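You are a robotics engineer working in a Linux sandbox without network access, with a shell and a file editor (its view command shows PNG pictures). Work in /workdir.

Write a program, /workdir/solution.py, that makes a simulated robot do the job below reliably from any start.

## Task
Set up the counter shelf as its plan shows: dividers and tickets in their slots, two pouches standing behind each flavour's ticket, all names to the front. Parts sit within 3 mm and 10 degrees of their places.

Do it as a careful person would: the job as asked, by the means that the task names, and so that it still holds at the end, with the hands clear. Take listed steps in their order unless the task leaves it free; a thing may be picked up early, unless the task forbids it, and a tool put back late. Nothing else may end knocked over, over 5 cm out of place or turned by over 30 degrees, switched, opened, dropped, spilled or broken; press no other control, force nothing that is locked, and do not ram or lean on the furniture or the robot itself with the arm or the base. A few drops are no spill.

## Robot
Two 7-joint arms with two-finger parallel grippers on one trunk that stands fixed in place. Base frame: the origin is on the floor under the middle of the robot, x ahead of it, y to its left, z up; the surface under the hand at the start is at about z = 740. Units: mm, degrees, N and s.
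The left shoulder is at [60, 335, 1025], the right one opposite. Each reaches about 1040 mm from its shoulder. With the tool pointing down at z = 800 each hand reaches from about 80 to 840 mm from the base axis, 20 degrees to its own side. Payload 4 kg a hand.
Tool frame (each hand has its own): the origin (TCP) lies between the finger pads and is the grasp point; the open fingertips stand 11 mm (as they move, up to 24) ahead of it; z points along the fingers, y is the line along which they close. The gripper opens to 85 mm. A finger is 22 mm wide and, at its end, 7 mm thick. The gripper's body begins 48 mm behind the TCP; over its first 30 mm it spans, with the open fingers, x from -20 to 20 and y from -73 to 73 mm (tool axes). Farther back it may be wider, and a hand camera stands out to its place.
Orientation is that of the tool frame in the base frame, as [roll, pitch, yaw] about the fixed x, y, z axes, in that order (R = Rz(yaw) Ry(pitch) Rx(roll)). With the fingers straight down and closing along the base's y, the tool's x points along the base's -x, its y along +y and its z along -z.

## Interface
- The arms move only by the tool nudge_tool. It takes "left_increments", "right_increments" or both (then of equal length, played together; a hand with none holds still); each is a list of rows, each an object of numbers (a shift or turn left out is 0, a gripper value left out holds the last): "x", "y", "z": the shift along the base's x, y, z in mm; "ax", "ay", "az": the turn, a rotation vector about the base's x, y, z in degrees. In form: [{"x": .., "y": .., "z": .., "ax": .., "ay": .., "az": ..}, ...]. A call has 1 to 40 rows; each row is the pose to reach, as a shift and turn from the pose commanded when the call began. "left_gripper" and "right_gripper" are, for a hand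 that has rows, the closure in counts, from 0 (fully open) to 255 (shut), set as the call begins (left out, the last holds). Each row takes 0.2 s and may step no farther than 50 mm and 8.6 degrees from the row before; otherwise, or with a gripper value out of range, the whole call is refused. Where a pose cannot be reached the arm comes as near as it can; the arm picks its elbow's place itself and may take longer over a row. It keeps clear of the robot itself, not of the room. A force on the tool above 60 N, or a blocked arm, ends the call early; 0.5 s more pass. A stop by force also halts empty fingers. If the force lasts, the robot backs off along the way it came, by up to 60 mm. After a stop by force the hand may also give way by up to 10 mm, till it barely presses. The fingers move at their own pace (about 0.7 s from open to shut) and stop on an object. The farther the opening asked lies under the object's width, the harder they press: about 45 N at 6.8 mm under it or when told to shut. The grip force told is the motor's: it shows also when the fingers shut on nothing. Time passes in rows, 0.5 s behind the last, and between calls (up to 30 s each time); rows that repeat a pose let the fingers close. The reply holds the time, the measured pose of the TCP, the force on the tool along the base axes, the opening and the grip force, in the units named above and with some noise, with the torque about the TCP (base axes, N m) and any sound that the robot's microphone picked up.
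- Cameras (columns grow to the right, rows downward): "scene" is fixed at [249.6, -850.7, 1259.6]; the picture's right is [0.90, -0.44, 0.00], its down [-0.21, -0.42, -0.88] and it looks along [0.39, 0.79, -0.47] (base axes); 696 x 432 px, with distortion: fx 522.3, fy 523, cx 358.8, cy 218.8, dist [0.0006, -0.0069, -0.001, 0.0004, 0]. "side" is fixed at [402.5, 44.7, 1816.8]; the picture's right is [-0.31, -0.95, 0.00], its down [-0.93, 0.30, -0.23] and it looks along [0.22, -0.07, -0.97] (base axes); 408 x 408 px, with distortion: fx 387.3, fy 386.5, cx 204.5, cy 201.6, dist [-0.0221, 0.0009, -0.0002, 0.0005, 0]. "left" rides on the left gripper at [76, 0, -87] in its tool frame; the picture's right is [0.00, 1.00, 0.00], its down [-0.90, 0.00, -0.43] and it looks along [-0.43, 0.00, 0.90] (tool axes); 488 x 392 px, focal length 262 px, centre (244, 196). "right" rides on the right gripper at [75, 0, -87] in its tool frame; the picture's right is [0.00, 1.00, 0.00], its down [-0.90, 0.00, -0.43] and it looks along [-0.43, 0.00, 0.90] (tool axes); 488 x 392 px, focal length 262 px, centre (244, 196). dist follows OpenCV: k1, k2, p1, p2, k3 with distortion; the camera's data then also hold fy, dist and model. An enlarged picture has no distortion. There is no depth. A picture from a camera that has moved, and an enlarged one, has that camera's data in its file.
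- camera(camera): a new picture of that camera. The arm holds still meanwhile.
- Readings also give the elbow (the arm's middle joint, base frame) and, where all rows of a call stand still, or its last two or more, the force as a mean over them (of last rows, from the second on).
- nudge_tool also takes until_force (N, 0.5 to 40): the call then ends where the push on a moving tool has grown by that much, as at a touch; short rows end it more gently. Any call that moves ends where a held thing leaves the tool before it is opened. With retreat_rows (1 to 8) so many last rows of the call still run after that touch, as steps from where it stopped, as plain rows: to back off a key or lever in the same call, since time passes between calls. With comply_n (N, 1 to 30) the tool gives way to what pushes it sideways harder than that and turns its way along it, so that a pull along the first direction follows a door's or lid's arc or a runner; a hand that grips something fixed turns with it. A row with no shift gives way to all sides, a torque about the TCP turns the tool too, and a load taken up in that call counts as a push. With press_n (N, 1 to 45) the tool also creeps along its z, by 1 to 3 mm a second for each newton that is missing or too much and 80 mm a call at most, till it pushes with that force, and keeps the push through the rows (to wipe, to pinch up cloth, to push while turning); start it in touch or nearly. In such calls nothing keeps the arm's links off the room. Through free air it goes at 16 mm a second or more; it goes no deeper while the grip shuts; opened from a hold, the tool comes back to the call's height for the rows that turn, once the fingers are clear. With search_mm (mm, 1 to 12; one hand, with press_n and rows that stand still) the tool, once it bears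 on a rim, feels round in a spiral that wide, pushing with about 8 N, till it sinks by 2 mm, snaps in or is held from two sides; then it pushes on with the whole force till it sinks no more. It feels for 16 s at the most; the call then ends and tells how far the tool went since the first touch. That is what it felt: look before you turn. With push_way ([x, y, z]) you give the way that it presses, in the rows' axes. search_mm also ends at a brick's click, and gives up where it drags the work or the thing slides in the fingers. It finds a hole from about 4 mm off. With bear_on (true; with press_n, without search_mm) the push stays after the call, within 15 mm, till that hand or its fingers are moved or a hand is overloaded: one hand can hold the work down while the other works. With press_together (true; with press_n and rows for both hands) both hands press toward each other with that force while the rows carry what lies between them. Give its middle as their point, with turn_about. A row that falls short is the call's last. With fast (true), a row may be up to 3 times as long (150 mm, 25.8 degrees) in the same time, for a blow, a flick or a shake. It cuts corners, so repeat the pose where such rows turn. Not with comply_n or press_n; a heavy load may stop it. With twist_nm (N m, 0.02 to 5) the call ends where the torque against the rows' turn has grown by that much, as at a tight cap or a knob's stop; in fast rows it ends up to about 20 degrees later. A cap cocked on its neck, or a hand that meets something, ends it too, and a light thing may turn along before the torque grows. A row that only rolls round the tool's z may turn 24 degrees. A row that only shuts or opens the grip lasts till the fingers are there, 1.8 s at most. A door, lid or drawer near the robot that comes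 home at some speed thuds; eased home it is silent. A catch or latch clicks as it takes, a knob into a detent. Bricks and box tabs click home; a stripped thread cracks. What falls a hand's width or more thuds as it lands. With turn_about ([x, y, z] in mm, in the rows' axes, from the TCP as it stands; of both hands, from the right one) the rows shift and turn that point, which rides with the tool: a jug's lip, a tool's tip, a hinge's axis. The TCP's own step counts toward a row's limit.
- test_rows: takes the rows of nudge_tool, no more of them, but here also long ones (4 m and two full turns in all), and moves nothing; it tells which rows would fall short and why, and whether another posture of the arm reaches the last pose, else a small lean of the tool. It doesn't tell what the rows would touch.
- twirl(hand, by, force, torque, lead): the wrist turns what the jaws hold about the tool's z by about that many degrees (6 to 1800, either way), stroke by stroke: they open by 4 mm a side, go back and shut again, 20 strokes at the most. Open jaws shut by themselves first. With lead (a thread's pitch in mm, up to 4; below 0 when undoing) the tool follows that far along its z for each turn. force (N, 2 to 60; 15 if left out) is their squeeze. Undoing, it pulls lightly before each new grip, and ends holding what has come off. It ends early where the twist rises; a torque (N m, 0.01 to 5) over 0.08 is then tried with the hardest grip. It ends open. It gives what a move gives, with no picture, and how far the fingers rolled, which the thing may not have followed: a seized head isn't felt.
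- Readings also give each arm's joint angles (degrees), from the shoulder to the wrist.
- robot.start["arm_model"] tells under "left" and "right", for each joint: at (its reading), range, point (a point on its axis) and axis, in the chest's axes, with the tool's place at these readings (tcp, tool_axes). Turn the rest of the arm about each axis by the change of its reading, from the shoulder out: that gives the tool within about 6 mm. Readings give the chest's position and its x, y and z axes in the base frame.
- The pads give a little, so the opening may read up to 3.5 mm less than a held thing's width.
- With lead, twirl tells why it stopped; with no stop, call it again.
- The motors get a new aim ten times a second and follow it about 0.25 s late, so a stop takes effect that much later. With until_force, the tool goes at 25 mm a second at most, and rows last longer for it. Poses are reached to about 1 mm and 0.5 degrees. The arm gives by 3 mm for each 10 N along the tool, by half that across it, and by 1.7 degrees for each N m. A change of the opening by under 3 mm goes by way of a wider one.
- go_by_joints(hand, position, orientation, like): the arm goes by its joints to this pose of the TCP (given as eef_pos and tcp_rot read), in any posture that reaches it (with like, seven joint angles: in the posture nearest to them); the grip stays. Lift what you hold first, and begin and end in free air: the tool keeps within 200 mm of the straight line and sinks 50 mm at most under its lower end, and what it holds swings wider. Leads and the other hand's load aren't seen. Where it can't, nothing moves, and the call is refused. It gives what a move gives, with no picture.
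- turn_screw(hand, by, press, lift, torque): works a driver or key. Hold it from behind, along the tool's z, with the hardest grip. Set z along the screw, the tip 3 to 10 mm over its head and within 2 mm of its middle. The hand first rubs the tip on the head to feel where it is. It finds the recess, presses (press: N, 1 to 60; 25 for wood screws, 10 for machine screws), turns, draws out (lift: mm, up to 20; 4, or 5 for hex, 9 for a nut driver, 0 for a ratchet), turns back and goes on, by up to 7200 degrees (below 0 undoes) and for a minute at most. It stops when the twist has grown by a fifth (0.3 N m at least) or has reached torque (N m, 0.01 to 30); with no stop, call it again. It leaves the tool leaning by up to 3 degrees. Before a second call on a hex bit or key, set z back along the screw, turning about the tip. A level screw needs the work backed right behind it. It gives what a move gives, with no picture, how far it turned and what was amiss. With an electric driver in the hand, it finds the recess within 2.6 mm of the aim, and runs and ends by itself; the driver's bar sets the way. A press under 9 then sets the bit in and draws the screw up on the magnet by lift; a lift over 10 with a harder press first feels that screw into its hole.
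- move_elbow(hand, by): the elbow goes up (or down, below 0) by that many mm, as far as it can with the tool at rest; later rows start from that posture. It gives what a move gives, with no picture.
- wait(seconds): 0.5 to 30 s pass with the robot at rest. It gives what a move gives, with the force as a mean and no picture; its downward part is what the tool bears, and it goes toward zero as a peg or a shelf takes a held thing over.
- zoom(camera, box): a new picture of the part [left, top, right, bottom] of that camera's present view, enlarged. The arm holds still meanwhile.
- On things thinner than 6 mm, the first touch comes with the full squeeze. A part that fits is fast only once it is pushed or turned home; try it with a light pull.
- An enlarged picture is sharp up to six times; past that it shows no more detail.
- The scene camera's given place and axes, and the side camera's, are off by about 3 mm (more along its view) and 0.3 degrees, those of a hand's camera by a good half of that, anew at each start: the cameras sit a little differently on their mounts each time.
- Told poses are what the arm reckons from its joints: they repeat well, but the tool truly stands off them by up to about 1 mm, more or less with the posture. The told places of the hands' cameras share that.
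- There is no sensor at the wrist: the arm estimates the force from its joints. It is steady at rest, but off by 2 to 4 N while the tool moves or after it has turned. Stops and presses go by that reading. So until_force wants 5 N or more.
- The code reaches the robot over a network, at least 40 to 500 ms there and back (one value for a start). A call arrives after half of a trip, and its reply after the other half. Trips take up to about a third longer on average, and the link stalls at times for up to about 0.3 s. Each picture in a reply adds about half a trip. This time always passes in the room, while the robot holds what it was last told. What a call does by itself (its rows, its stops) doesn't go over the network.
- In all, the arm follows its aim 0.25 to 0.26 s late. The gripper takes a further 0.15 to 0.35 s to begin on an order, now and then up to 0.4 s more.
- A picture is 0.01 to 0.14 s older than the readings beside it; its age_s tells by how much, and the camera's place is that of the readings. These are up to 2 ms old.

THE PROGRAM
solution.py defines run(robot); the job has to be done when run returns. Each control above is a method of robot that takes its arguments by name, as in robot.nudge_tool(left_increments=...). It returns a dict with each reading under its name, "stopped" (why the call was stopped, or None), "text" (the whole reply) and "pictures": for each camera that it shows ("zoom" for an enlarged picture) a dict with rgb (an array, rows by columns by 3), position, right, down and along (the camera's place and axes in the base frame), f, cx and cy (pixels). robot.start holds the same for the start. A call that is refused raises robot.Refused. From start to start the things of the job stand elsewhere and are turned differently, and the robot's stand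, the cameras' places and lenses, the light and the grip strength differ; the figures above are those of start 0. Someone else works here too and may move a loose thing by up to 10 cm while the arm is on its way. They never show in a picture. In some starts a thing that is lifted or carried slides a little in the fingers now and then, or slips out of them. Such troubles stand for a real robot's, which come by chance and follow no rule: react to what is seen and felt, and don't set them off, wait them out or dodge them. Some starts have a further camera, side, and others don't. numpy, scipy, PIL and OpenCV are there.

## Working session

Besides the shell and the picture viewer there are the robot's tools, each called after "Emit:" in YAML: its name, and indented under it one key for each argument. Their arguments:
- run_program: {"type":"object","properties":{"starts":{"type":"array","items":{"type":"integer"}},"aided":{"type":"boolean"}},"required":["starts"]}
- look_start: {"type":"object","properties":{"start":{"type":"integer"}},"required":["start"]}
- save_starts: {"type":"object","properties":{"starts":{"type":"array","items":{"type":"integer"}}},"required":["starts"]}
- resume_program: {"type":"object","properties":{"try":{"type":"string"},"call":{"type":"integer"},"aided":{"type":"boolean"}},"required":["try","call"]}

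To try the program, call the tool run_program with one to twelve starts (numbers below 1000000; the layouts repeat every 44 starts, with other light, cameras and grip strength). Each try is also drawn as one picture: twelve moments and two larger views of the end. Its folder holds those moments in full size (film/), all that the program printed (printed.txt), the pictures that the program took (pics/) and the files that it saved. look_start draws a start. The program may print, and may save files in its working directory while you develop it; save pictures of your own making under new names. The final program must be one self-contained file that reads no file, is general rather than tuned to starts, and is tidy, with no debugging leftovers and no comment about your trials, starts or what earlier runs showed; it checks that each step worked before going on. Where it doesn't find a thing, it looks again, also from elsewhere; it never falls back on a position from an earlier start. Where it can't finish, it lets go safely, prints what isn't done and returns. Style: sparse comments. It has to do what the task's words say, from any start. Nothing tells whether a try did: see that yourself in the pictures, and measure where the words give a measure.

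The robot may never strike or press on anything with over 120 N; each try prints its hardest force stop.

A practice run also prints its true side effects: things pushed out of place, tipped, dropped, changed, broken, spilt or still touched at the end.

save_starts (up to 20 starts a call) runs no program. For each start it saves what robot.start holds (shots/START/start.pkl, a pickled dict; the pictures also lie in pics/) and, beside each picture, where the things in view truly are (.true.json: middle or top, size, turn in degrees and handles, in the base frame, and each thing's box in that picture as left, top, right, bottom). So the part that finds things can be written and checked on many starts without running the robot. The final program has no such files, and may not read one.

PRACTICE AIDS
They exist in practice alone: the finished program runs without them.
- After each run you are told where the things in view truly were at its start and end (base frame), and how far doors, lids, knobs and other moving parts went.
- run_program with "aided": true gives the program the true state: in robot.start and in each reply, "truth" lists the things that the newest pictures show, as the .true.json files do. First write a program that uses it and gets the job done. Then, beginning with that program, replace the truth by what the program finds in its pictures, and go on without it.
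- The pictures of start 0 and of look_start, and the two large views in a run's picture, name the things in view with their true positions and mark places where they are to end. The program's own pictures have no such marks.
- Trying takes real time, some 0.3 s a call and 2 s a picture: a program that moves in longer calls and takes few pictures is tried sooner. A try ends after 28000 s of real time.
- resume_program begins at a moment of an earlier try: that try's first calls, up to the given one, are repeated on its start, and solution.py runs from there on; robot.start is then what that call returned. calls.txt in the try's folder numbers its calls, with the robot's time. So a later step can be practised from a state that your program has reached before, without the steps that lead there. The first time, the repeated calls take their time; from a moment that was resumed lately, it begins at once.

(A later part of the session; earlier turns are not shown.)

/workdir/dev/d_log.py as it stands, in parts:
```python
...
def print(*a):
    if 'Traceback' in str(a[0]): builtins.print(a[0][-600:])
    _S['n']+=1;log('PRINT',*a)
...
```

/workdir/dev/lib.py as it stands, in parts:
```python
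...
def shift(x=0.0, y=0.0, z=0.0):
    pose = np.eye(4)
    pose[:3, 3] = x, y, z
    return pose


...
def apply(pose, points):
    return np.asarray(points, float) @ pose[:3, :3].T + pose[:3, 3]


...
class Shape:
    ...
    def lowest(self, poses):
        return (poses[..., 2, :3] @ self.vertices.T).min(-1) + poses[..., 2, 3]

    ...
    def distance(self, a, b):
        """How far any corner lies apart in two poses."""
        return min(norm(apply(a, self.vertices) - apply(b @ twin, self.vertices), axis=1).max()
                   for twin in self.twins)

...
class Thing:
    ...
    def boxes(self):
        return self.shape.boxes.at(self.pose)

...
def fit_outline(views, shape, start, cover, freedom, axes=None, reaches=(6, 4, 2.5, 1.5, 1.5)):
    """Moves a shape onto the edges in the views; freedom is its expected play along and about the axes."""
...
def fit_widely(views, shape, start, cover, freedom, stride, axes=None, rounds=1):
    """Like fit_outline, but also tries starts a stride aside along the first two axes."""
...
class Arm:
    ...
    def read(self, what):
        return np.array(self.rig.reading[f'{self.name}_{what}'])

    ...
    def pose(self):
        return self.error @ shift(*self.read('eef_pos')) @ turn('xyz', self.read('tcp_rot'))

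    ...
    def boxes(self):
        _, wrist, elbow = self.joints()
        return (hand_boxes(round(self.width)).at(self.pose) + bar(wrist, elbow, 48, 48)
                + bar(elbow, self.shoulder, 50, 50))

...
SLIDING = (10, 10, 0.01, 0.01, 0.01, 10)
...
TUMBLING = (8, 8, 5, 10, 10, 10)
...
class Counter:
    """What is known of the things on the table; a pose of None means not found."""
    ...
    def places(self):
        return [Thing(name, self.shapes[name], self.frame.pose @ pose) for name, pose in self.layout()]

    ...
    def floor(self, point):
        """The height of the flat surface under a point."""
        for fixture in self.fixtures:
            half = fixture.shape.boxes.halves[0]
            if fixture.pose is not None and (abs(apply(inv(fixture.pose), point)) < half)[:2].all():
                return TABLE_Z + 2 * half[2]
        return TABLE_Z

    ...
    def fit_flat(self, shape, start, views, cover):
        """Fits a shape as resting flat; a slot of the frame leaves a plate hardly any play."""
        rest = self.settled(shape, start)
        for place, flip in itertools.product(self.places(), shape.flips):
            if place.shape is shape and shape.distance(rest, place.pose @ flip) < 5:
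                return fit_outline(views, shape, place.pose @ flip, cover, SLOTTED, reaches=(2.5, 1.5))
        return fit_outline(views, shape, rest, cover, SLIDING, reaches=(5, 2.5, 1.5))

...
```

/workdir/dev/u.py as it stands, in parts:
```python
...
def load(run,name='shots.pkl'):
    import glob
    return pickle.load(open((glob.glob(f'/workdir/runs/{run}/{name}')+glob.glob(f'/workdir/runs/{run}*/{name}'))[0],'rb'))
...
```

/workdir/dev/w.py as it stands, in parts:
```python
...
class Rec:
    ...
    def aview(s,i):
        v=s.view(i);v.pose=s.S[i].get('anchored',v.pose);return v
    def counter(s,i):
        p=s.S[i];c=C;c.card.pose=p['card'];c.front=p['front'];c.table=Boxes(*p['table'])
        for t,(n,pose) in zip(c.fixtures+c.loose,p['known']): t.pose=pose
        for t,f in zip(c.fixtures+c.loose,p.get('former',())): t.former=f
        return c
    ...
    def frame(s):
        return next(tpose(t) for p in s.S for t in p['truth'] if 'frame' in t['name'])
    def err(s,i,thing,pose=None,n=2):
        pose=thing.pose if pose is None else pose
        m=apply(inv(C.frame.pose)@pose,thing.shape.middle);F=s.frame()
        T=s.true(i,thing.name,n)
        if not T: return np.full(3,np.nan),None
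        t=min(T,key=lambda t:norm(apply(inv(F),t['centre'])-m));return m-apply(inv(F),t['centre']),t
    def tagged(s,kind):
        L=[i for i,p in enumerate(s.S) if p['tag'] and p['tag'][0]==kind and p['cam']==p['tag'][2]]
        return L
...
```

```bash
cd /workdir/dev && cat p3_vision.py
```

```text
# ---------------------------------------------------------------- vision

WOOD = np.array([150, 116, 80], np.float32)
LEAST_TINTS, TINT_STEPS = np.float32([2.8, -0.6, -0.8]), np.float32([0.12, 0.014, 0.014])
TINT_COUNTS = (24, 115, 150)
Fit = namedtuple('Fit', 'pose support count')


def tints(rgb):
    red, green, blue = np.moveaxis(np.log(rgb + 12), -1, 0)
    return np.stack([np.log(rgb.mean(-1) + 12), red - green, green - blue], -1)


def balance(rgb):
    """The gains that give the table, which fills most of the picture, its known colour."""
    colours = rgb.reshape(-1, 3)
    _, red, yellow = tints(colours).T
    wooden = (red > 0.06) & (yellow > 0.15)
    return WOOD / np.median(colours[wooden], 0) if wooden.mean() > 0.02 else np.float32(1)


@functools.cache
def colour_chart():
    """The likelihood of each ink over a grid of tints, in light and, for the loose things, in shade."""
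    grid = np.moveaxis(np.indices(TINT_COUNTS, np.float32), 0, -1) * TINT_STEPS + LEAST_TINTS
    chart = np.zeros(TINT_COUNTS + (len(COLOURS),), np.float32)
    for name, values in COLOURS.items():
        mean, spreads = np.float32(values).reshape(2, 3)
        scaling = np.float32(turn('x', np.degrees(np.arctan2(mean[2], mean[1])))[:3, :3] / spreads)
        for share, *offset in LIGHTINGS[:1] if name in GROUNDS else LIGHTINGS:
            scaled = (grid - mean - np.float32(offset)) @ scaling
            chart[..., INK[name]] += share * (1 + dot(scaled, scaled) / 5) ** -4 * np.sqrt(5e-4 / spreads.prod())
    return chart.reshape(-1, len(COLOURS))


def likeness(rgb):
    """How likely each colour is under each ink (last axis)."""
    cells = np.moveaxis((tints(rgb) - LEAST_TINTS) / TINT_STEPS + 0.5, -1, 0).astype(int)
    return colour_chart()[np.ravel_multi_index(cells, TINT_COUNTS, mode='clip')]


class View:
    """A picture with its camera's pose and the parts of the robot that may hide things."""

    def __init__(self, picture, pose, gain, robot):
        self.rgb = cv2.GaussianBlur(picture['rgb'].astype(np.float32) * gain, (0, 0), 0.7)
        self.pose, self.robot = pose, robot
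        self.focal, self.centre = picture['f'], np.array([picture['cx'], picture['cy']]) - 0.5
        self.size = np.array(self.rgb.shape[1::-1])

    @property
    def eye(self):
        return self.pose[:3, 3]

    def project(self, points):
        local = (points - self.eye) @ self.pose[:3, :3]
        depth = np.maximum(local[..., 2], 1)
        return local[..., :2] / depth[..., None] * self.focal + self.centre, depth

    def rays(self, pixels):
        return np.c_[(pixels - self.centre) / self.focal, np.ones(len(pixels))] @ self.pose[:3, :3].T

    def contains(self, pixels):
        return ((pixels >= 3) & (pixels < self.size - 4)).all(-1)

    def sample(self, pixels):
        flat = pixels.astype(np.float32).reshape(len(pixels), -1, 2)
        found = cv2.remap(self.rgb, flat, None, cv2.INTER_LINEAR, borderMode=cv2.BORDER_REPLICATE)
        return found.reshape(pixels.shape[:-1] + (3,))

    def colours(self, points):
        return self.sample(self.project(points)[0])

    def sees(self, points, cover):
        seen = self.contains(self.project(points)[0])
        seen[seen] = (self.robot + cover).hit(self.eye, points[seen] - self.eye) > 1
        return seen

    def visible_outline(self, shape, pose, cover):
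        outline = shape.outline
        sight = unit(apply(inv(pose), self.eye) - outline.points)
        printed = dot(outline.normals, outline.beyond) < -0.99
        chosen = np.nonzero((dot(outline.normals, sight) > 0.3 * printed)
                            & (dot(outline.beyond, sight) <= 0))[0]
        if shape.hollow:
            cover = cover + shape.boxes.at(pose).grown(-0.7)
        return chosen[self.sees(apply(pose, outline.points[chosen]), cover)]

    def find_edges(self, shape, pose, chosen, reach):
        """For outline points: the plane through the eye and the edge seen near each, and its worth."""
        outline, each = shape.outline, np.arange(len(chosen))
        points = apply(pose, outline.points[chosen])
        pixels, depth = self.project(points)
        along = unit(self.project(points + outline.tangents[chosen] @ pose[:3, :3].T)[0] - pixels)
        stride = np.clip(reach * self.focal / depth / 12, 0.6, 4)[:, None]
        outward = np.c_[-along[:, 1], along[:, 0]] * stride
        across = pixels[:, None] + np.arange(-17, 18)[:, None] * outward[:, None]
        beside = np.arange(-2, 3)[:, None] * (along * np.maximum(stride, 1))[:, None, None]
        profile = self.sample(across[:, :, None] + beside).mean(2)

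        before, after = profile[:, 2:-6] + profile[:, 3:-5], profile[:, 5:-3] + profile[:, 6:-2]
        change = (after - before) / ((after + before) / 2 + 50)
        grey = change.mean(-1)
        contrast = np.sqrt(grey ** 2 + 3 * ((change - grey[..., None]) ** 2).sum(-1))
        slope = norm(after - before, axis=-1)

        alike = likeness(profile)
        own = np.sqrt(alike[each, :, outline.inks[chosen]] / (alike.max(-1) + 0.003))
        own = (own[:, :-3] + own[:, 1:-2] + own[:, 2:-1] + own[:, 3:]) / 4
        inside, outside = own[:, :-7], own[:, 7:]
        worth = np.tanh(np.maximum(contrast[:, 1:-1] - 0.02, 0) / 0.13)
        as_shaded = grey[:, 1:-1] * outline.shading[chosen, None] <= 0
        worth *= (0.1 + 0.4 * inside) * as_shaded + 0.6 * np.maximum(inside - outside, 0)
        worth *= (slope[:, 1:-1] >= slope[:, :-2]) & (slope[:, 1:-1] >= slope[:, 2:])
        mm = np.arange(-12, 13) * stride * (depth / self.focal)[:, None]
        best = (worth * np.exp(-0.7 * (mm / reach) ** 2)).argmax(1)
        left, peak, right = (slope[each, best + k] for k in range(3))
        offset = best - 12 + np.clip((right - left) / (4 * peak - 2 * left - 2 * right + 1e-6), -1, 1)
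        pixels = pixels + offset[:, None] * outward
        planes = unit(np.cross(self.rays(pixels), self.rays(pixels + 10 * along)))
        return planes, worth[each, best], depth / self.focal


def fit_outline(views, shape, start, cover, freedom, axes=None, reaches=(6, 4, 2.5, 1.5, 1.5)):
    """Moves a shape onto the edges in the views; freedom is its expected play along and about the axes."""
    if axes is None:
        axes = shift(*apply(start, shape.middle))
    stiffness = np.diag(1 / np.square(freedom))
    step, pose, back = np.zeros(6), start, inv(axes)
    for reach in reaches:
        found = []
        for view in views:
            chosen = view.visible_outline(shape, pose, cover)
            if len(chosen):
                planes, worth, grain = view.find_edges(shape, pose, chosen, reach)
                doubt = np.hypot(0.5, norm(pose[:3, 3] - view.eye) / 800)
                trust = 1 / (1 + 4 * grain ** 2 + doubt ** 2 * len(chosen) / 8)
                found.append((shape.outline.points[chosen], planes, planes @ view.eye, worth, grain, trust))
        if not found:
            return Fit(start, 0.0, 0)
        model, planes, levels, worth, grain, trust = map(np.concatenate, zip(*found))
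        for scale in (reach, reach / 2, reach / 3, reach / 3):
            points = apply(pose, model)
            misses = dot(points, planes) - levels
            normals = planes @ axes[:3, :3]
            slopes = np.c_[normals, np.radians(np.cross(apply(back, points) - step[:3], normals))]
            weighted = slopes.T * trust * worth / (1 + (misses / (scale + grain / 2)) ** 2) ** 2
            step -= np.linalg.solve(weighted @ slopes + stiffness, weighted @ misses + stiffness @ step)
            pose = axes @ motion(step) @ back @ start
    misses = dot(apply(pose, model), planes) - levels
    agreeing = np.minimum(worth / 0.35, 1) * np.exp(-(misses / (1.1 + grain)) ** 2)
    return Fit(pose, agreeing.mean(), len(model))


def fit_widely(views, shape, start, cover, freedom, stride, axes=None, rounds=1):
    """Like fit_outline, but also tries starts a stride aside along the first two axes."""
    ways = np.eye(3)[:2] if axes is None else axes[:3, :2].T
    best = Fit(start, -1.0, 0)
    for _ in range(rounds):
        before = best
        for step in itertools.product((0, -stride, stride), repeat=2):
            fit = fit_outline(views, shape, shift(*step @ ways) @ before.pose, cover, freedom, axes,
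                              (stride, stride / 2))
            if fit.support > best.support + 0.02:
                best = fit
        if best is before:
            break
    return fit_outline(views, shape, best.pose, cover, freedom, axes, (3, 2, 1.5))


def fit_pads(view, tool):
    """How far the open finger pads show off their place, in the tool's frame, and how clearly."""
    points, ways = pad_edges()
    best = np.zeros(3)
    for mm in (1.5, 0.6, 0.25, 0.1):
        offsets = best + mm * np.mgrid[-6:7, -6:7, -6:7].reshape(3, -1).T
        light, dark = (view.colours(apply(tool, points + side * max(mm, 0.5) * ways + offsets[:, None]))
                       for side in (1, -1))
        contrasts = np.tanh((light - dark).mean(-1) / 50).mean(1)
        best = offsets[contrasts.argmax()]
    return best, contrasts.max()


class Evidence:
    """For each pixel of a view and each ink: how much better than the background it explains the pixel."""

    def __init__(self, view, table):
        self.view, self.table = view, table
        self.columns, rows = view.size // 2
        self.rays = view.rays(np.mgrid[:rows, :self.columns].reshape(2, -1)[::-1].T * 2 + 0.5)
        small = cv2.resize(view.rgb[:2 * rows, :2 * self.columns], None, fx=0.5, fy=0.5)
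        alike = likeness(small.reshape(-1, 3))
        self.free = view.robot.hit(view.eye, self.rays)
        anything, on_table = alike.max(1), np.isfinite(table.hit(view.eye, self.rays))
        alike[:, [INK['steel'], INK['walnut']]] += 0.08 * anything[:, None]
        self.rival = np.where(on_table, alike[:, INK['wood']], anything) + 0.12 * anything + 0.003
        self.alike = alike.astype(np.float16)

    def add(self, boxes, colours=COLOURS):
        """Makes boxes part of the background, as far as they show one of the colours."""
        depth = boxes.hit(self.view.eye, self.rays)
        shown = np.nonzero(depth < self.free)[0]
        alike = self.alike[shown][:, [INK[colour] for colour in colours]].max(1)
        self.rival[shown] = np.maximum(self.rival[shown], 1.12 * alike)
        self.free = np.minimum(self.free, depth + 6)

    def gain(self, cells, inks):
        alike = self.alike[cells, inks].astype(np.float32)
        return np.clip(np.log((alike + 0.002) / self.rival[cells]), -2, 2) / 2

    def cells(self, points):
        """The cells on which points fall, and whether they are in sight there."""
        pixels, depth = self.view.project(points)
        inside = self.view.contains(pixels)
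        column, row = np.moveaxis(((pixels + 0.5) / 2).astype(int), -1, 0)
        cells = (row * self.columns + column) * inside
        return cells, inside & (depth < self.free[cells])

    def votes(self, points, inks):
        cells, seen = self.cells(points)
        votes = np.zeros(len(points))
        votes[seen] = self.gain(cells[seen, None], inks).max(1) + 0.3
        return votes

    def score(self, skin, poses):
        """The evidence for a skin at each pose, and the area seen."""
        scores, view = np.zeros((2, len(poses))), self.view
        pixels, depth = view.project(poses[:, :3, 3])
        margin = norm(skin.points, axis=1).max() * view.focal / depth[:, None]
        shown = (abs(pixels - view.size / 2) < view.size / 2 + margin).all(1)
        turns = poses[shown, :3, :3].transpose(0, 2, 1)
        points = skin.points @ turns + poses[shown, None, :3, 3]
        cells, seen = self.cells(points)
        sight = turns @ unit(view.eye - points.mean(1))[..., None]
        areas = np.maximum(sight[..., 0] @ skin.normals.T, 0) * skin.areas * seen
        scores[:, shown] = dot(areas, self.gain(cells, skin.inks)), areas.sum(1)
        return scores

    def proposals(self, shape, floors, count, rng):
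        """Resting poses that put some patch of the skin on a pixel of its colour."""
        skin, stances = shape.skin, np.array([shape.resting(stance, 0) for stance in shape.stances])
        poses = motion(rng.uniform(0, 360, (count, 1)) * np.eye(6)[5]) @ rng.choice(stances, count)
        patches, cells = rng.integers(len(skin.inks), size=count), np.zeros(count, int)
        for ink in np.unique(skin.inks):
            chance = np.maximum(self.gain(slice(None), ink), 0.01) ** 2 * (self.rays[:, 2] < -0.25)
            chance = np.cumsum(chance * (self.free > 150), dtype=float)
            chosen = skin.inks[patches] == ink
            cells[chosen] = np.searchsorted(chance, rng.uniform(0, chance[-1], chosen.sum()))
        rays, eye = self.rays[cells], self.view.eye
        poses[:, 2, 3] += TABLE_Z + rng.choice(floors, count)
        points = dot(poses[:, :3, :3], skin.points[patches, None]) + poses[:, :3, 3]
        poses[:, :3, 3] += eye + rays * (points[:, 2:] - eye[2]) / rays[:, 2:] - points
        return poses[dot(dot(poses[:, :3, :3], skin.normals[patches, None]), rays) < 0]


def tumbled(shape, evidences, count, rng):
    """Poses turned any way, round the points above the table where most views show the shape's colours."""
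    (x0, y0, _), *_, (x1, y1, _) = evidences[0].table.corners()[0]
    points = rng.uniform((x0, y0, TABLE_Z), (x1, y1, TABLE_Z + 100), (250000, 3))
    votes = sum(evidence.votes(points, np.unique(shape.skin.inks)) for evidence in evidences)
    best = np.argsort(-votes)[:500]
    points, weights = points[best], np.maximum(votes[best], 0.01) ** 2
    nearby = weights * (cdist(points, points) < 0.6 * np.ptp(shape.vertices, axis=0).max())
    middles = rng.choice(nearby @ points / nearby.sum(1)[:, None], count, p=weights / weights.sum())
    spins = Rotation.from_quat(rng.normal(size=(count, 4))).as_rotvec(degrees=True)
    poses = motion(np.c_[rng.normal(middles, 5), spins]) @ shift(*-shape.middle)
    return poses[shape.lowest(poses) > TABLE_Z - 5]


def varied(poses, middles, scores, count):
    """The indices of good poses, sparing those much like a better one."""
    order = np.argsort(-scores)[:900]
    apart, turns = cdist(middles[order], middles[order]), poses[order, :3, :3].reshape(-1, 9)
    same_spot = np.tril(apart < 50, -1)
    same_pose = same_spot & (apart < 15) & (turns @ turns.T > 2.75)
    ranks = (1 + np.arange(len(order))) * (1 + same_spot.sum(1)) * (1 + same_pose.sum(1) * 40 / count) ** 2
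    return order[np.argsort(ranks)[:count]]


def anywhere(shape, evidences, rng):
    """Poses all over the table, from which to search."""
    floors = (0,) if shape.hollow else (0, 0, 4, 10, 20, 45)
    poses = np.concatenate([evidence.proposals(shape, floors, max(1500, 6000 // len(evidences)), rng)
                            for evidence in evidences])
    return poses if shape.hollow else np.r_[poses, tumbled(shape, evidences, 250 * len(evidences), rng)]


def search(shape, evidences, rng, poses):
    """Refines the poses to the few at which a shape's colours fit the views best."""
    patches = rng.permutation(len(shape.skin.inks))[:140]
    skin = Skin(*(part[patches] for part in shape.skin))
    for spread, kept in ((12, 150), (9, 100), (7, 80), (5, 60), (4, 50), (3, 40), (2, 30), (0, 7)):
        middles = poses[:, :3, :3] @ shape.middle + poses[:, :3, 3]
        scores, areas = sum(evidence.score(skin, poses) for evidence in evidences)
        # A rough pose on the thing has to beat one that is out of sight.
        scores += areas * (0.15 + spread / 30)
        scores -= abs(scores) * np.interp(shape.lowest(poses) - TABLE_Z, (15, 55, 110), (0, 0.15, 1))
        best = varied(poses, middles, scores, kept)
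        if not spread or not len(best):
            return list(poses[best])
        parents = np.repeat(best, 8)
        steps = rng.normal(0, spread, (len(parents), 6)) * (0.7, 0.7, 0.5, 1.2, 1.2, 1.2)
        steps[::8] = 0
        steps[::1 if shape.hollow else 2, 2:5] = 0
        poses = poses[parents]
        poses[:, :3, 3] -= middles[parents]
        poses = motion(steps) @ poses
        poses[:, :3, 3] += middles[parents]
        poses[:, 2, 3] += np.maximum(TABLE_Z - shape.lowest(poses), 0)
```

```bash
cd /workdir/dev && cat > t86.py <<'EOF'
import sys
src=open('t85.py').read()
from w import *
import lib
oj=Counter.fit_flat
def ff(s,shape,start,views,cover):
    r=oj(s,shape,start,views,cover);FL.append(r);return r
FL=[]
Counter.fit_flat=ff
of=Counter.fit
N=[0]
def fit(s,thing,start,views,cover):
    FL.clear();r=of(s,thing,start,views,cover)
    if start is thing.pose and FL:
        f=max(FL,key=lambda f:f.support);print('   flat %.2f chosen %.2f dist %.1f'%(f.support,r.support,thing.shape.distance(f.pose,r.pose)),apply(inv(s.frame.pose)@f.pose,thing.shape.middle))
    return r
Counter.fit=fit
exec(src.replace('oj','oj2'))
EOF
python3 t86.py 35 | cut -c1-150; sed -n 1,140p p2_shapes.py
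```

```text
   flat 0.56 chosen 0.71 dist 6.3 [135.17  27.95  66.25]
35 -70 [134.46  29.86  67.33] [-0.02  0.07  1.  ] anch [-0.91 -0.44  0.57] | [134.5  29.9  67.3] e0.71 c-0.14 a0.30 o0.05; [133.9  29.9  67.5] e0.71 c
   flat 0.57 chosen 0.72 dist 7.2 [134.47  27.95  66.25]
35 -60 [132.73  29.88  67.6 ] [-0.03  0.07  1.  ] anch [-0.67 -0.54  0.45] | [132.7  29.9  67.6] e0.72 c-0.08 a0.28 o0.05; [132.6  29.8  67.6] e0.72 c
   flat 0.59 chosen 0.73 dist 7.5 [133.91  27.26  66.25]
35 -56 [132.55  29.74  67.65] [-0.04  0.07  1.  ] anch [-0.82 -0.7   0.32] | [132.5  29.7  67.6] e0.73 c-0.12 a0.25 o0.05; [132.4  29.7  67.6] e0.73 c
   flat 0.58 chosen 0.71 dist 7.0 [134.66  27.71  66.25]
35 -46 [133.24  29.91  67.62] [-0.03  0.06  1.  ] anch [-0.67 -0.56  0.32] | [133.2  29.9  67.6] e0.71 c-0.04 a0.25 o0.05; [133.1  29.9  67.6] e0.71 c
   flat 0.58 chosen 0.72 dist 7.3 [134.92  27.69  66.25]
35 -42 [133.16  29.97  67.65] [-0.04  0.07  1.  ] anch [-0.78 -0.63  0.34] | [133.2  30.   67.6] e0.72 c-0.10 a0.26 o0.05; [133.1  29.9  67.6] e0.72 c
   flat 0.60 chosen 0.71 dist 7.5 [135.32  27.96  66.25]
35 -32 [133.47  30.23  67.68] [-0.04  0.07  1.  ] anch [-0.59 -0.44  0.31] | [133.5  30.2  67.7] e0.71 c-0.11 a0.24 o0.05; [133.4  30.2  67.7] e0.71 c
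   flat 0.57 chosen 0.71 dist 7.4 [135.57  27.92  66.25]
35 -28 [133.68  30.18  67.65] [-0.04  0.07  1.  ] anch [-0.89 -0.51  0.36] | [133.7  30.2  67.7] e0.71 c-0.07 a0.25 o0.05; [133.6  30.1  67.6] e0.71 c
   flat 0.58 chosen 0.71 dist 7.3 [135.05  27.84  66.25]
35 -18 [133.24  29.84  67.65] [-0.04  0.07  1.  ] anch [-0.63 -0.46  0.29] | [133.2  29.8  67.7] e0.71 c-0.07 a0.24 o0.05; [133.1  29.8  67.7] e0.71 c


# ---------------------------------------------------------------- models of the things

Design = namedtuple('Design', 'ticket band front back disc fullness lean twist')
FLAVOURS = {
    'aloo sev': Design('blue', 'blue', 'beige', 'beige', 'yellow', 1.05, 1.0, -0.9),
    'ratlami sev': Design('orange', 'orange', 'sky', 'sky', 'gold', 1.13, -1.2, 0.8),
    'gathiya': Design('pink', 'pink', 'sage', 'sage', 'gold', 1.1, 1.5, -2.7),
    'pudina mix': Design('soot', 'black', 'brown', 'beige', 'green', 0.88, 0.0, -0.9),
}

# Mean and spread of log brightness, redness and yellowness, in pictures balanced on the table.
COLOURS = {
#COLOURS
}
GROUNDS = ('wood', 'slate', 'steel', 'walnut')
# The share of each lighting and its change of tint; shade takes on the colour of the ground.
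LIGHTINGS = ((1, 0, 0, 0), (0.12, -0.45, -0.06, -0.05), (0.3, -0.5, 0, 0),
             (0.25, -0.25, 0.055, 0.05), (0.25, -0.4, 0.11, 0.1))
INK = {name: index for index, name in enumerate(COLOURS)}

ROW_X = (-135, -45, 45, 135)
DIVIDER_X = (-90, 0, 90)
DIVIDER_Y, TICKET_Y = 9.0, -56.0
BACK_CELL_Y, FRONT_CELL_Y = 28.0, -20.0
TABLE_Z, SHELF_Z = 740.0, 14.0
POUCH_HEIGHT = 104.5
FRAME_WALLS = ((-183, 183, 61, 64, 2.5, 74.5),
               (-183, -180, -45, 63.5, 2.5, 47.7), (180, 183, -45, 63.5, 2.5, 47.7))

Grasp = namedtuple('Grasp', 'tool width opening cost shallow')
Outline = namedtuple('Outline', 'points tangents normals beyond inks shading')
Skin = namedtuple('Skin', 'points normals areas inks')


def fingertip(width):
    """How far the fingertips stand ahead of the TCP at an opening."""
    return np.sqrt(57 ** 2 - (width / 2 - 6) ** 2) - 32.7


@functools.cache
def hand_boxes(width, margin=0):
    half, tip = width / 2, fingertip(width)
    crank = (0, 56 + 0.3 * half - 0.0037 * half ** 2, -62 - 0.6 * half)
    finger = Boxes.spanning((-11, 11, 0, 7, -38, 0), (-8, 8, 7, 13.5, -38, -6),
                            (-15, 15, 0, 13, -47, -34), (-13, 13, 13, 31, -52, -39))
    finger = (finger.at(shift(0, half, tip)) + bar((0, half + 7, tip - 46), (0, 13, -73), 19, 6)
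              + bar((0, half + 25, tip - 46), crank, 14, 6) + bar(crank, (0, 31, -80), 6, 6))
    body = Boxes.spanning((-38, 38, -17, 17, -90, -52), (-20, 20, -42, 42, -95, -62),
                          (-39, 39, -39, 39, -250, -90), (-57, -32, -22, 22, -122, -74),
                          (60, 100, -17, 17, -117, -74), (35, 80, -48, 48, -170, -130),
                          (-48, 48, -48, 48, -355, -250))
    return finger + finger.at(turn('z', 180)) + body.grown(margin)


def pad_edges():
    """Points on the edges of the open finger pads, in the tool's frame, and the ways to their lighter sides."""
    edges = (((11, 44.15, -24), (11, 44.15, 6), (0, 1, 0), 20),
             ((11, 49.3, -24), (11, 49.3, -3), (0, -1, 0), 20),
             ((11, 45, -26.25), (11, 48.5, -26.25), (0, 0, 1), 8),
             ((-7, 42.6, 11.05), (7, 42.6, 11.05), (0, 0, 1.5), 20),
             ((-10.75, 42.6, -19), (-10.75, 42.6, 4), (-1.5, 0, 0), 20))
    pad = np.array([(point, way) for a, b, way, count in edges for point in np.linspace(a, b, count)])
    return np.r_[pad, pad * (1, -1, 1)].transpose(1, 0, 2)


def grasps_at(tips, closing, approach, width, opening, cost, shallow=False):
    """Both grasps that end with the fingertips either side of a point; a shallow one feels for the floor."""
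    found = []
    for y in (np.array(closing, float), -np.array(closing, float)):
        tool = shift(*(tips - fingertip(width) * approach))
        tool[:3, :3] = np.c_[np.cross(y, approach), y, approach]
        found.append(Grasp(tool, width, opening, cost, shallow))
    return found


def slanted(axis, degrees):
    return -turn(axis, degrees)[:3, 2]


def loft(rings):
    """The faces of a solid, from its counter-clockwise sections, lowest first."""
    rings = np.asarray(rings, float)
    faces = [rings[0][::-1], rings[-1]]
    for low, high in zip(rings, rings[1:]):
        faces += [np.array([low[k - 1], low[k], high[k], high[k - 1]]) for k in range(len(low))]
    return faces


def block(x0, x1, y0, y1, z0, z1):
    return loft([[(x0, y0, z), (x1, y0, z), (x1, y1, z), (x0, y1, z)] for z in (z0, z1)])


def area_vector(face):
    return np.cross(face, np.roll(face, -1, 0)).sum(0) / 2


def spaced(length, spacing):
    count = max(1, round(length / spacing))
    return (np.arange(count) + 0.5) / count


class Shape:
    """What is known of a kind of thing: its boxes, outline, coloured skin and grasps."""
    spacing, hollow, slots, flips = 3.0, False, (), ()
    twins = stances = (np.eye(4),)

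    def __init__(self, spans, solids=None, prints=()):
        self.boxes = Boxes.spanning(*spans)
        corners = self.boxes.corners().reshape(-1, 3)
        self.middle = (corners.min(0) + corners.max(0)) / 2
        solids = solids or [block(*span) for span in spans]
        self.vertices = np.unique(np.vstack([face for solid in solids for face in solid]), axis=0)
        self.outline = self.sample_edges(solids, prints)
        self.skin = self.sample_faces([face for solid in solids for face in solid])

    def ink(self, point, normal):
        raise NotImplementedError

    def oriented(self, pose, views, cover):
        return pose

    def lowest(self, poses):
        return (poses[..., 2, :3] @ self.vertices.T).min(-1) + poses[..., 2, 3]

    def resting(self, pose, floor=TABLE_Z):
        return shift(z=floor - self.lowest(pose)) @ pose

    def distance(self, a, b):
        """How far any corner lies apart in two poses."""
        return min(norm(apply(a, self.vertices) - apply(b @ twin, self.vertices), axis=1).max()
                   for twin in self.twins)

    def sample_edges(self, solids, prints):
        edges = [(a, b, normal, -normal) for a, b, normal in prints]
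        for solid in solids:
            sides = {(tuple(a), tuple(b)): unit(area_vector(face))
                     for face in solid for a, b in zip(np.roll(face, 1, 0), face)}
            edges += [(np.array(a), np.array(b), sides[a, b], sides[b, a]) for a, b in sides]
```

View /workdir/tmp/a.png

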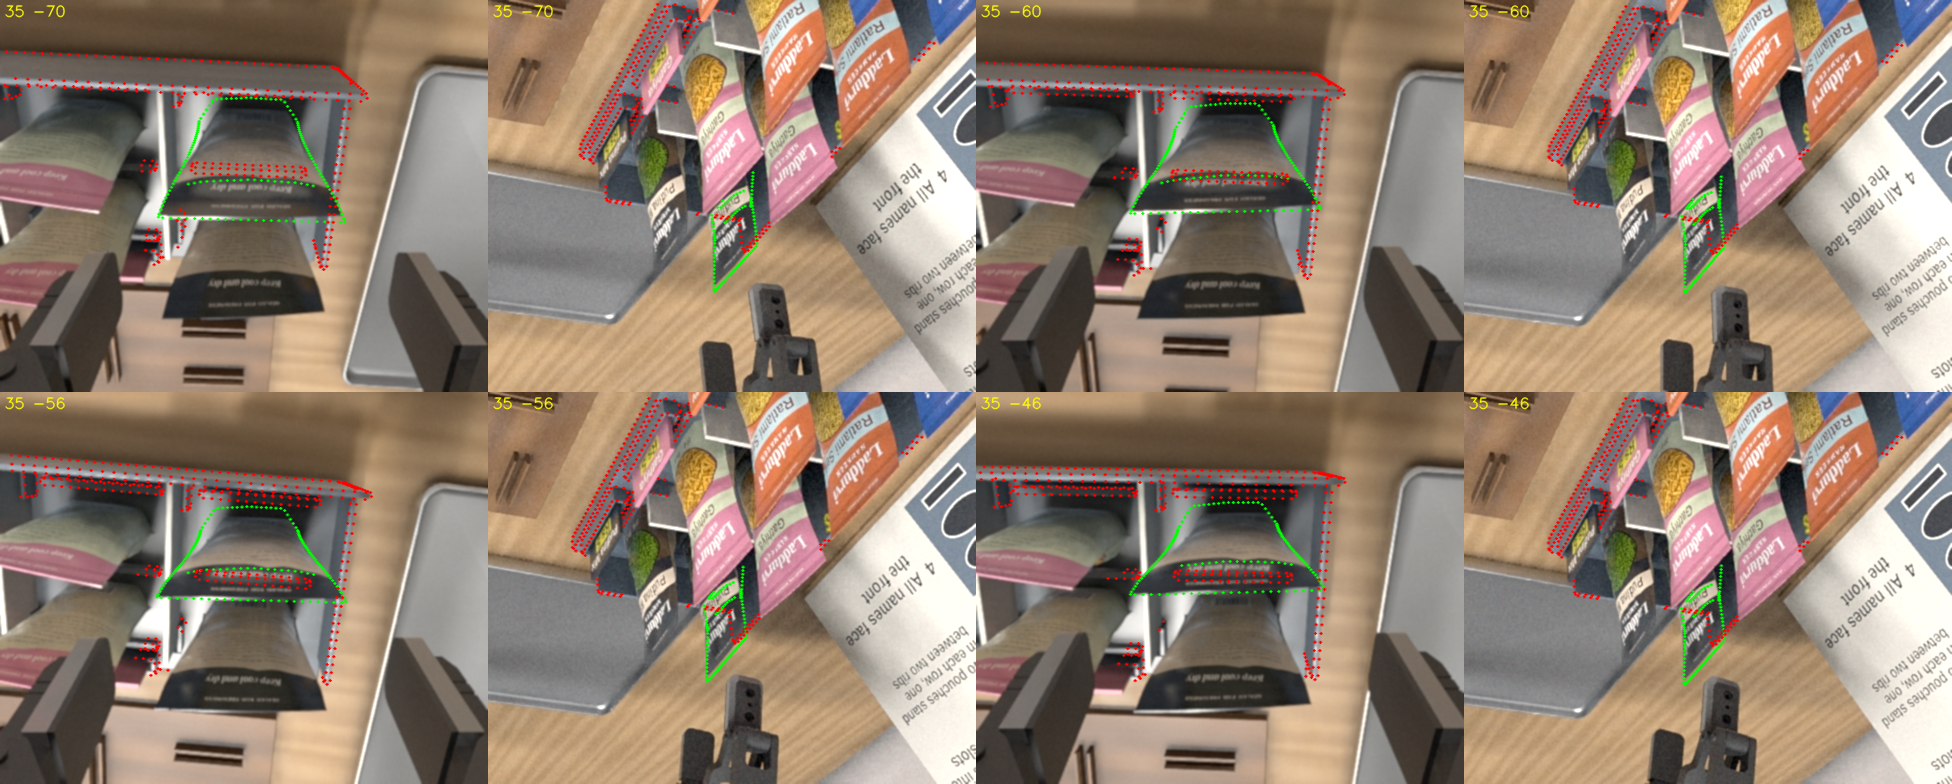

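```bash
cd /workdir/dev && cat > t87.py <<'EOF'
from w import *
import pickle,os
out=[]
for n in sys.argv[2:]:
    try: R=Rec(n)
    except Exception as e: print(n,e);continue
    for i in R.tagged('at'):
        c=R.counter(i);t=c.loose[R.S[i]['tag'][1]]
        if t.pose is None or not isinstance(t.shape,Pouch): continue
        views=[R.aview(i),R.aview(i+1)];cover=c.boxes(t);shape=t.shape
        start=fit_widely(views,shape,t.pose,cover,SLIDING,6).pose
        free=fit_outline(views, shape, start, cover, TUMBLING, reaches=(8, 6, 4, 2.5, 1.5, 1.5))
        sunk = c.floor(apply(free.pose, shape.middle)) - shape.lowest(free.pose)
        if 0 < sunk < 5: free = free._replace(pose=shift(z=sunk) @ free.pose)
        flat=max([c.fit_flat(shape,start,views,cover),c.fit_flat(shape,free.pose,views,cover)],key=lambda f:f.support)
        e1,T=R.err(i,t,flat.pose);e2,_=R.err(i,t,free.pose)
        if T is None: continue
        inframe=any(shape.distance(flat.pose,p.pose)<12 for p in c.places() if p.shape is shape)
        out.append((n,i,t.name,inframe,flat.pose[2,2],flat.support,free.support,shape.distance(flat.pose,free.pose),norm(e1),norm(e2),T['tilt']))
pickle.dump(out,open(sys.argv[1],'wb'))
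EOF
A=$(ls /workdir/runs | grep -E '^(019|020)_'); B=$(ls /workdir/runs | grep -E '^(021|024)_')
(OMP_NUM_THREADS=1 timeout 560 python3 t87.py /workdir/tmp/ff1.pkl $A &  OMP_NUM_THREADS=1 timeout 560 python3 t87.py /workdir/tmp/ff2.pkl $B; wait)
python3 - <<'EOF'
import pickle,numpy as np
o=pickle.load(open('/workdir/tmp/ff1.pkl','rb'))+pickle.load(open('/workdir/tmp/ff2.pkl','rb'))
print(len(o),sum(r[3] for r in o))
for r in sorted(o,key=lambda r:-r[6]/max(r[5],.01)):
    if r[4]>.9 and r[6]/max(r[5],.01)>1.1: print(*r[:4],'flat %.2f free %.2f ratio %.2f d %.1f err %.1f %.1f tilt %s'%(r[5],r[6],r[6]/max(r[5],.01),*r[7:]))
EOF
```

```text
862 232
019_start24 260 aloo sev pouch False flat 0.32 free 0.86 ratio 2.72 d 40.1 err 3.5 1.3 tilt 42
024_start55 236 pudina mix pouch False flat 0.57 free 0.74 ratio 1.29 d 2.6 err 1.4 0.9 tilt 0
020_start62 254 gathiya pouch False flat 0.67 free 0.85 ratio 1.27 d 2.6 err 1.0 2.3 tilt 0
020_start27 242 pudina mix pouch False flat 0.58 free 0.74 ratio 1.27 d 1.9 err 0.3 0.9 tilt 0
024_start35 208 pudina mix pouch True flat 0.57 free 0.72 ratio 1.27 d 0.9 err 1.5 1.5 tilt 0
019_start25 174 pudina mix pouch False flat 0.56 free 0.71 ratio 1.26 d 3.6 err 0.9 1.6 tilt 0
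019_start19 224 pudina mix pouch False flat 0.52 free 0.66 ratio 1.26 d 4.5 err 3.1 1.8 tilt 0
024_start35 186 pudina mix pouch False flat 0.59 free 0.74 ratio 1.25 d 2.3 err 1.4 0.9 tilt 0
021_start45 188 aloo sev pouch False flat 0.60 free 0.75 ratio 1.25 d 2.9 err 0.9 0.8 tilt 0
021_start44 336 pudina mix pouch True flat 0.60 free 0.75 ratio 1.25 d 2.3 err 1.3 1.8 tilt 0
021_start49 350 pudina mix pouch False flat 0.54 free 0.67 ratio 1.25 d 7.7 err 1.5 4.2 tilt 0
019_start24 680 pudina mix pouch False flat 0.56 free 0.69 ratio 1.24 d 3.5 err 1.2 0.8 tilt 0
020_start24 276 pudina mix pouch False flat 0.60 free 0.73 ratio 1.23 d 2.0 err 0.5 1.5 tilt 0
024_start55 326 gathiya pouch False flat 0.66 free 0.80 ratio 1.22 d 0.4 err 2.5 2.5 tilt 0
019_start24 404 gathiya pouch False flat 0.68 free 0.83 ratio 1.22 d 1.1 err 0.5 0.8 tilt 0
024_start35 128 aloo sev pouch False flat 0.61 free 0.75 ratio 1.22 d 1.2 err 0.3 0.6 tilt 0
019_start19 464 gathiya pouch False flat 0.63 free 0.77 ratio 1.22 d 1.6 err 1.3 1.6 tilt 0
019_start10 126 aloo sev pouch False flat 0.60 free 0.73 ratio 1.22 d 4.0 err 2.3 1.9 tilt 0
020_start31 170 pudina mix pouch False flat 0.59 free 0.71 ratio 1.21 d 1.8 err 0.5 1.1 tilt 0
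020_start30 170 pudina mix pouch False flat 0.61 free 0.74 ratio 1.21 d 1.4 err 0.7 1.3 tilt 0
021_start53 402 aloo sev pouch False flat 0.68 free 0.82 ratio 1.21 d 1.7 err 1.2 1.8 tilt 0
020_start51 260 pudina mix pouch False flat 0.62 free 0.75 ratio 1.21 d 1.1 err 0.6 1.2 tilt 0
019_start24 704 pudina mix pouch True flat 0.61 free 0.73 ratio 1.20 d 1.4 err 2.6 2.3 tilt 0
019_start26 122 aloo sev pouch False flat 0.70 free 0.85 ratio 1.20 d 2.4 err 1.6 1.6 tilt 0
024_start55 182 aloo sev pouch False flat 0.64 free 0.77 ratio 1.20 d 1.1 err 2.0 1.9 tilt 0
020_start30 114 aloo sev pouch False flat 0.61 free 0.73 ratio 1.19 d 1.1 err 0.9 1.0 tilt 0
021_start44 326 pudina mix pouch False flat 0.70 free 0.83 ratio 1.19 d 3.2 err 0.8 1.3 tilt 0
020_start24 284 pudina mix pouch False flat 0.58 free 0.69 ratio 1.19 d 1.6 err 0.9 1.8 tilt 0
021_start45 296 pudina mix pouch True flat 0.62 free 0.74 ratio 1.19 d 2.1 err 1.0 0.9 tilt 0
024_start35 194 pudina mix pouch False flat 0.61 free 0.73 ratio 1.19 d 1.4 err 0.6 1.3 tilt 0
021_start45 286 pudina mix pouch False flat 0.70 free 0.83 ratio 1.19 d 2.9 err 0.6 1.1 tilt 0
019_start24 700 pudina mix pouch True flat 0.60 free 0.72 ratio 1.19 d 1.5 err 2.5 2.3 tilt 0
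020_start27 234 pudina mix pouch False flat 0.59 free 0.70 ratio 1.19 d 3.7 err 1.2 1.6 tilt 0
020_start24 264 gathiya pouch False flat 0.71 free 0.85 ratio 1.18 d 0.8 err 0.4 0.6 tilt 0
024_start54 194 pudina mix pouch False flat 0.51 free 0.60 ratio 1.18 d 8.4 err 0.8 3.3 tilt 0
019_start19 236 pudina mix pouch False flat 0.60 free 0.70 ratio 1.18 d 1.9 err 1.2 0.6 tilt 0
020_start62 150 gathiya pouch False flat 0.64 free 0.75 ratio 1.18 d 0.6 err 0.7 0.6 tilt 0
024_start54 140 aloo sev pouch False flat 0.54 free 0.63 ratio 1.17 d 3.3 err 1.5 1.7 tilt 0
019_start24 656 gathiya pouch False flat 0.66 free 0.77 ratio 1.17 d 1.6 err 2.2 1.9 tilt 0
024_start36 294 pudina mix pouch False flat 0.64 free 0.74 ratio 1.17 d 3.4 err 0.8 1.7 tilt 0
020_start24 296 pudina mix pouch True flat 0.60 free 0.69 ratio 1.17 d 2.0 err 1.9 2.1 tilt 0
020_start51 366 gathiya pouch False flat 0.73 free 0.85 ratio 1.16 d 2.1 err 0.4 1.0 tilt 0
024_start33 182 pudina mix pouch False flat 0.65 free 0.75 ratio 1.16 d 2.7 err 1.5 1.0 tilt 0
019_start19 494 gathiya pouch False flat 0.63 free 0.73 ratio 1.16 d 2.6 err 1.0 1.3 tilt 0
024_start54 326 gathiya pouch False flat 0.62 free 0.72 ratio 1.16 d 1.8 err 0.5 0.9 tilt 0
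020_start51 252 pudina mix pouch False flat 0.62 free 0.71 ratio 1.16 d 3.2 err 0.6 1.3 tilt 0
019_start19 176 aloo sev pouch False flat 0.65 free 0.76 ratio 1.16 d 2.1 err 1.3 1.2 tilt 0
019_start10 138 aloo sev pouch False flat 0.64 free 0.73 ratio 1.16 d 1.3 err 0.4 0.7 tilt 0
020_start24 344 aloo sev pouch False flat 0.55 free 0.64 ratio 1.16 d 3.8 err 1.1 1.3 tilt 0
024_start35 172 gathiya pouch False flat 0.72 free 0.84 ratio 1.15 d 1.0 err 0.3 0.5 tilt 0
021_start44 230 aloo sev pouch False flat 0.64 free 0.73 ratio 1.15 d 1.5 err 1.0 1.1 tilt 0
020_start31 330 pudina mix pouch False flat 0.61 free 0.71 ratio 1.15 d 2.2 err 0.6 0.7 tilt 0
019_start24 712 pudina mix pouch True flat 0.62 free 0.72 ratio 1.15 d 2.2 err 2.5 2.7 tilt 0
021_start49 404 aloo sev pouch False flat 0.63 free 0.73 ratio 1.15 d 2.5 err 2.5 1.6 tilt 0
024_start54 352 pudina mix pouch False flat 0.58 free 0.67 ratio 1.15 d 3.2 err 0.7 1.2 tilt 0
020_start51 240 gathiya pouch False flat 0.72 free 0.82 ratio 1.14 d 1.0 err 1.0 0.9 tilt 0
021_start45 282 gathiya pouch True flat 0.69 free 0.79 ratio 1.14 d 1.6 err 1.3 1.3 tilt 0
019_start10 270 gathiya pouch False flat 0.63 free 0.72 ratio 1.14 d 1.7 err 1.0 1.1 tilt 0
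024_start54 216 pudina mix pouch True flat 0.57 free 0.65 ratio 1.14 d 3.0 err 1.5 2.0 tilt 0
021_start46 344 aloo sev pouch False flat 0.53 free 0.60 ratio 1.14 d 2.2 err 1.5 1.7 tilt 0
021_start53 430 gathiya pouch False flat 0.68 free 0.78 ratio 1.14 d 0.8 err 0.7 0.5 tilt 0
021_start53 478 aloo sev pouch False flat 0.64 free 0.73 ratio 1.13 d 2.7 err 1.5 0.7 tilt 0
019_start26 130 aloo sev pouch False flat 0.61 free 0.70 ratio 1.13 d 2.4 err 1.2 1.3 tilt 0
020_start31 162 pudina mix pouch False flat 0.61 free 0.70 ratio 1.13 d 3.0 err 1.5 2.3 tilt 0
019_start10 290 pudina mix pouch False flat 0.66 free 0.75 ratio 1.13 d 3.0 err 2.7 2.1 tilt 0
021_start47 196 aloo sev pouch False flat 0.61 free 0.69 ratio 1.13 d 3.1 err 1.5 2.2 tilt 0
020_start31 182 pudina mix pouch True flat 0.58 free 0.66 ratio 1.13 d 6.8 err 0.4 3.0 tilt 0
021_start44 444 gathiya pouch True flat 0.72 free 0.82 ratio 1.13 d 2.5 err 0.5 0.9 tilt 0
024_start33 190 pudina mix pouch False flat 0.61 free 0.69 ratio 1.13 d 1.2 err 0.7 0.9 tilt 0
019_start26 166 gathiya pouch False flat 0.76 free 0.85 ratio 1.13 d 1.3 err 0.5 0.7 tilt 0
019_start19 526 pudina mix pouch True flat 0.62 free 0.70 ratio 1.13 d 4.5 err 0.9 2.4 tilt 0
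020_start51 374 gathiya pouch True flat 0.71 free 0.80 ratio 1.13 d 2.4 err 0.7 0.8 tilt 0
019_start24 314 aloo sev pouch True flat 0.67 free 0.76 ratio 1.13 d 5.9 err 0.6 2.1 tilt 0
024_start55 222 gathiya pouch False flat 0.69 free 0.78 ratio 1.13 d 2.3 err 1.3 1.9 tilt 0
024_start54 206 pudina mix pouch False flat 0.55 free 0.62 ratio 1.13 d 1.1 err 1.4 1.4 tilt 0
020_start29 190 pudina mix pouch False flat 0.59 free 0.66 ratio 1.13 d 1.7 err 1.7 1.3 tilt 0
020_start62 234 ratlami sev pouch False flat 0.64 free 0.72 ratio 1.12 d 1.0 err 1.2 1.5 tilt 0
019_start25 194 pudina mix pouch True flat 0.61 free 0.68 ratio 1.12 d 4.1 err 0.4 2.2 tilt 0
019_start25 182 pudina mix pouch False flat 0.64 free 0.72 ratio 1.12 d 1.6 err 0.9 0.7 tilt 0
019_start24 322 aloo sev pouch True flat 0.64 free 0.72 ratio 1.12 d 5.1 err 0.5 1.7 tilt 0
021_start53 324 aloo sev pouch False flat 0.69 free 0.77 ratio 1.12 d 1.6 err 28.2 28.3 tilt 0
020_start30 162 pudina mix pouch False flat 0.62 free 0.69 ratio 1.12 d 4.1 err 1.3 1.9 tilt 0
020_start30 198 aloo sev pouch False flat 0.52 free 0.59 ratio 1.12 d 1.9 err 0.3 0.6 tilt 0
019_start19 514 pudina mix pouch False flat 0.59 free 0.66 ratio 1.12 d 2.5 err 3.1 1.5 tilt 0
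020_start62 230 ratlami sev pouch False flat 0.77 free 0.86 ratio 1.11 d 3.9 err 1.4 1.3 tilt 0
019_start26 214 aloo sev pouch False flat 0.68 free 0.75 ratio 1.11 d 1.7 err 1.6 1.3 tilt 0
020_start27 360 pudina mix pouch False flat 0.68 free 0.75 ratio 1.11 d 3.4 err 0.7 2.0 tilt 0
020_start30 174 pudina mix pouch False flat 0.57 free 0.64 ratio 1.11 d 2.3 err 1.3 0.7 tilt 0
024_start54 300 ratlami sev pouch False flat 0.67 free 0.74 ratio 1.11 d 1.0 err 1.0 1.2 tilt 0
020_start29 126 aloo sev pouch False flat 0.65 free 0.73 ratio 1.11 d 1.9 err 0.9 0.9 tilt 0
019_start26 202 pudina mix pouch True flat 0.65 free 0.72 ratio 1.11 d 3.1 err 1.1 1.0 tilt 0
020_start30 278 pudina mix pouch True flat 0.62 free 0.69 ratio 1.11 d 3.2 err 0.4 1.6 tilt 0
024_start36 524 ratlami sev pouch False flat 0.67 free 0.74 ratio 1.11 d 0.8 err 1.1 1.3 tilt 0
019_start19 502 gathiya pouch True flat 0.74 free 0.82 ratio 1.11 d 1.6 err 1.2 1.3 tilt 0
021_start53 452 pudina mix pouch False flat 0.68 free 0.76 ratio 1.11 d 1.7 err 1.0 1.8 tilt 0
019_start23 576 gathiya pouch False flat 0.75 free 0.83 ratio 1.11 d 1.5 err 1.4 1.8 tilt 0
019_start18 486 aloo sev pouch False flat 0.66 free 0.73 ratio 1.11 d 3.1 err 1.1 1.3 tilt 0
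021_start46 554 pudina mix pouch False flat 0.43 free 0.47 ratio 1.11 d 11.1 err 30.8 34.7 tilt 0
021_start45 426 gathiya pouch False flat 0.76 free 0.84 ratio 1.10 d 2.0 err 1.6 1.0 tilt 0
021_start49 346 gathiya pouch True flat 0.70 free 0.77 ratio 1.10 d 1.3 err 0.7 0.7 tilt 0
024_start33 216 aloo sev pouch False flat 0.66 free 0.73 ratio 1.10 d 1.6 err 1.9 1.9 tilt 0
020_start29 178 pudina mix pouch False flat 0.60 free 0.66 ratio 1.10 d 3.2 err 1.4 2.3 tilt 0
021_start47 254 gathiya pouch False flat 0.07 free 0.08 ratio 1.10 d 0.9 err 49.7 49.6 tilt 0
020_start51 398 pudina mix pouch True flat 0.64 free 0.71 ratio 1.10 d 4.9 err 0.3 1.9 tilt 0
021_start47 294 gathiya pouch True flat 0.72 free 0.80 ratio 1.10 d 2.6 err 1.1 0.8 tilt 0
020_start51 264 pudina mix pouch False flat 0.64 free 0.70 ratio 1.10 d 1.8 err 0.9 0.7 tilt 0
019_start24 664 gathiya pouch True flat 0.73 free 0.81 ratio 1.10 d 3.4 err 1.8 1.1 tilt 0
```

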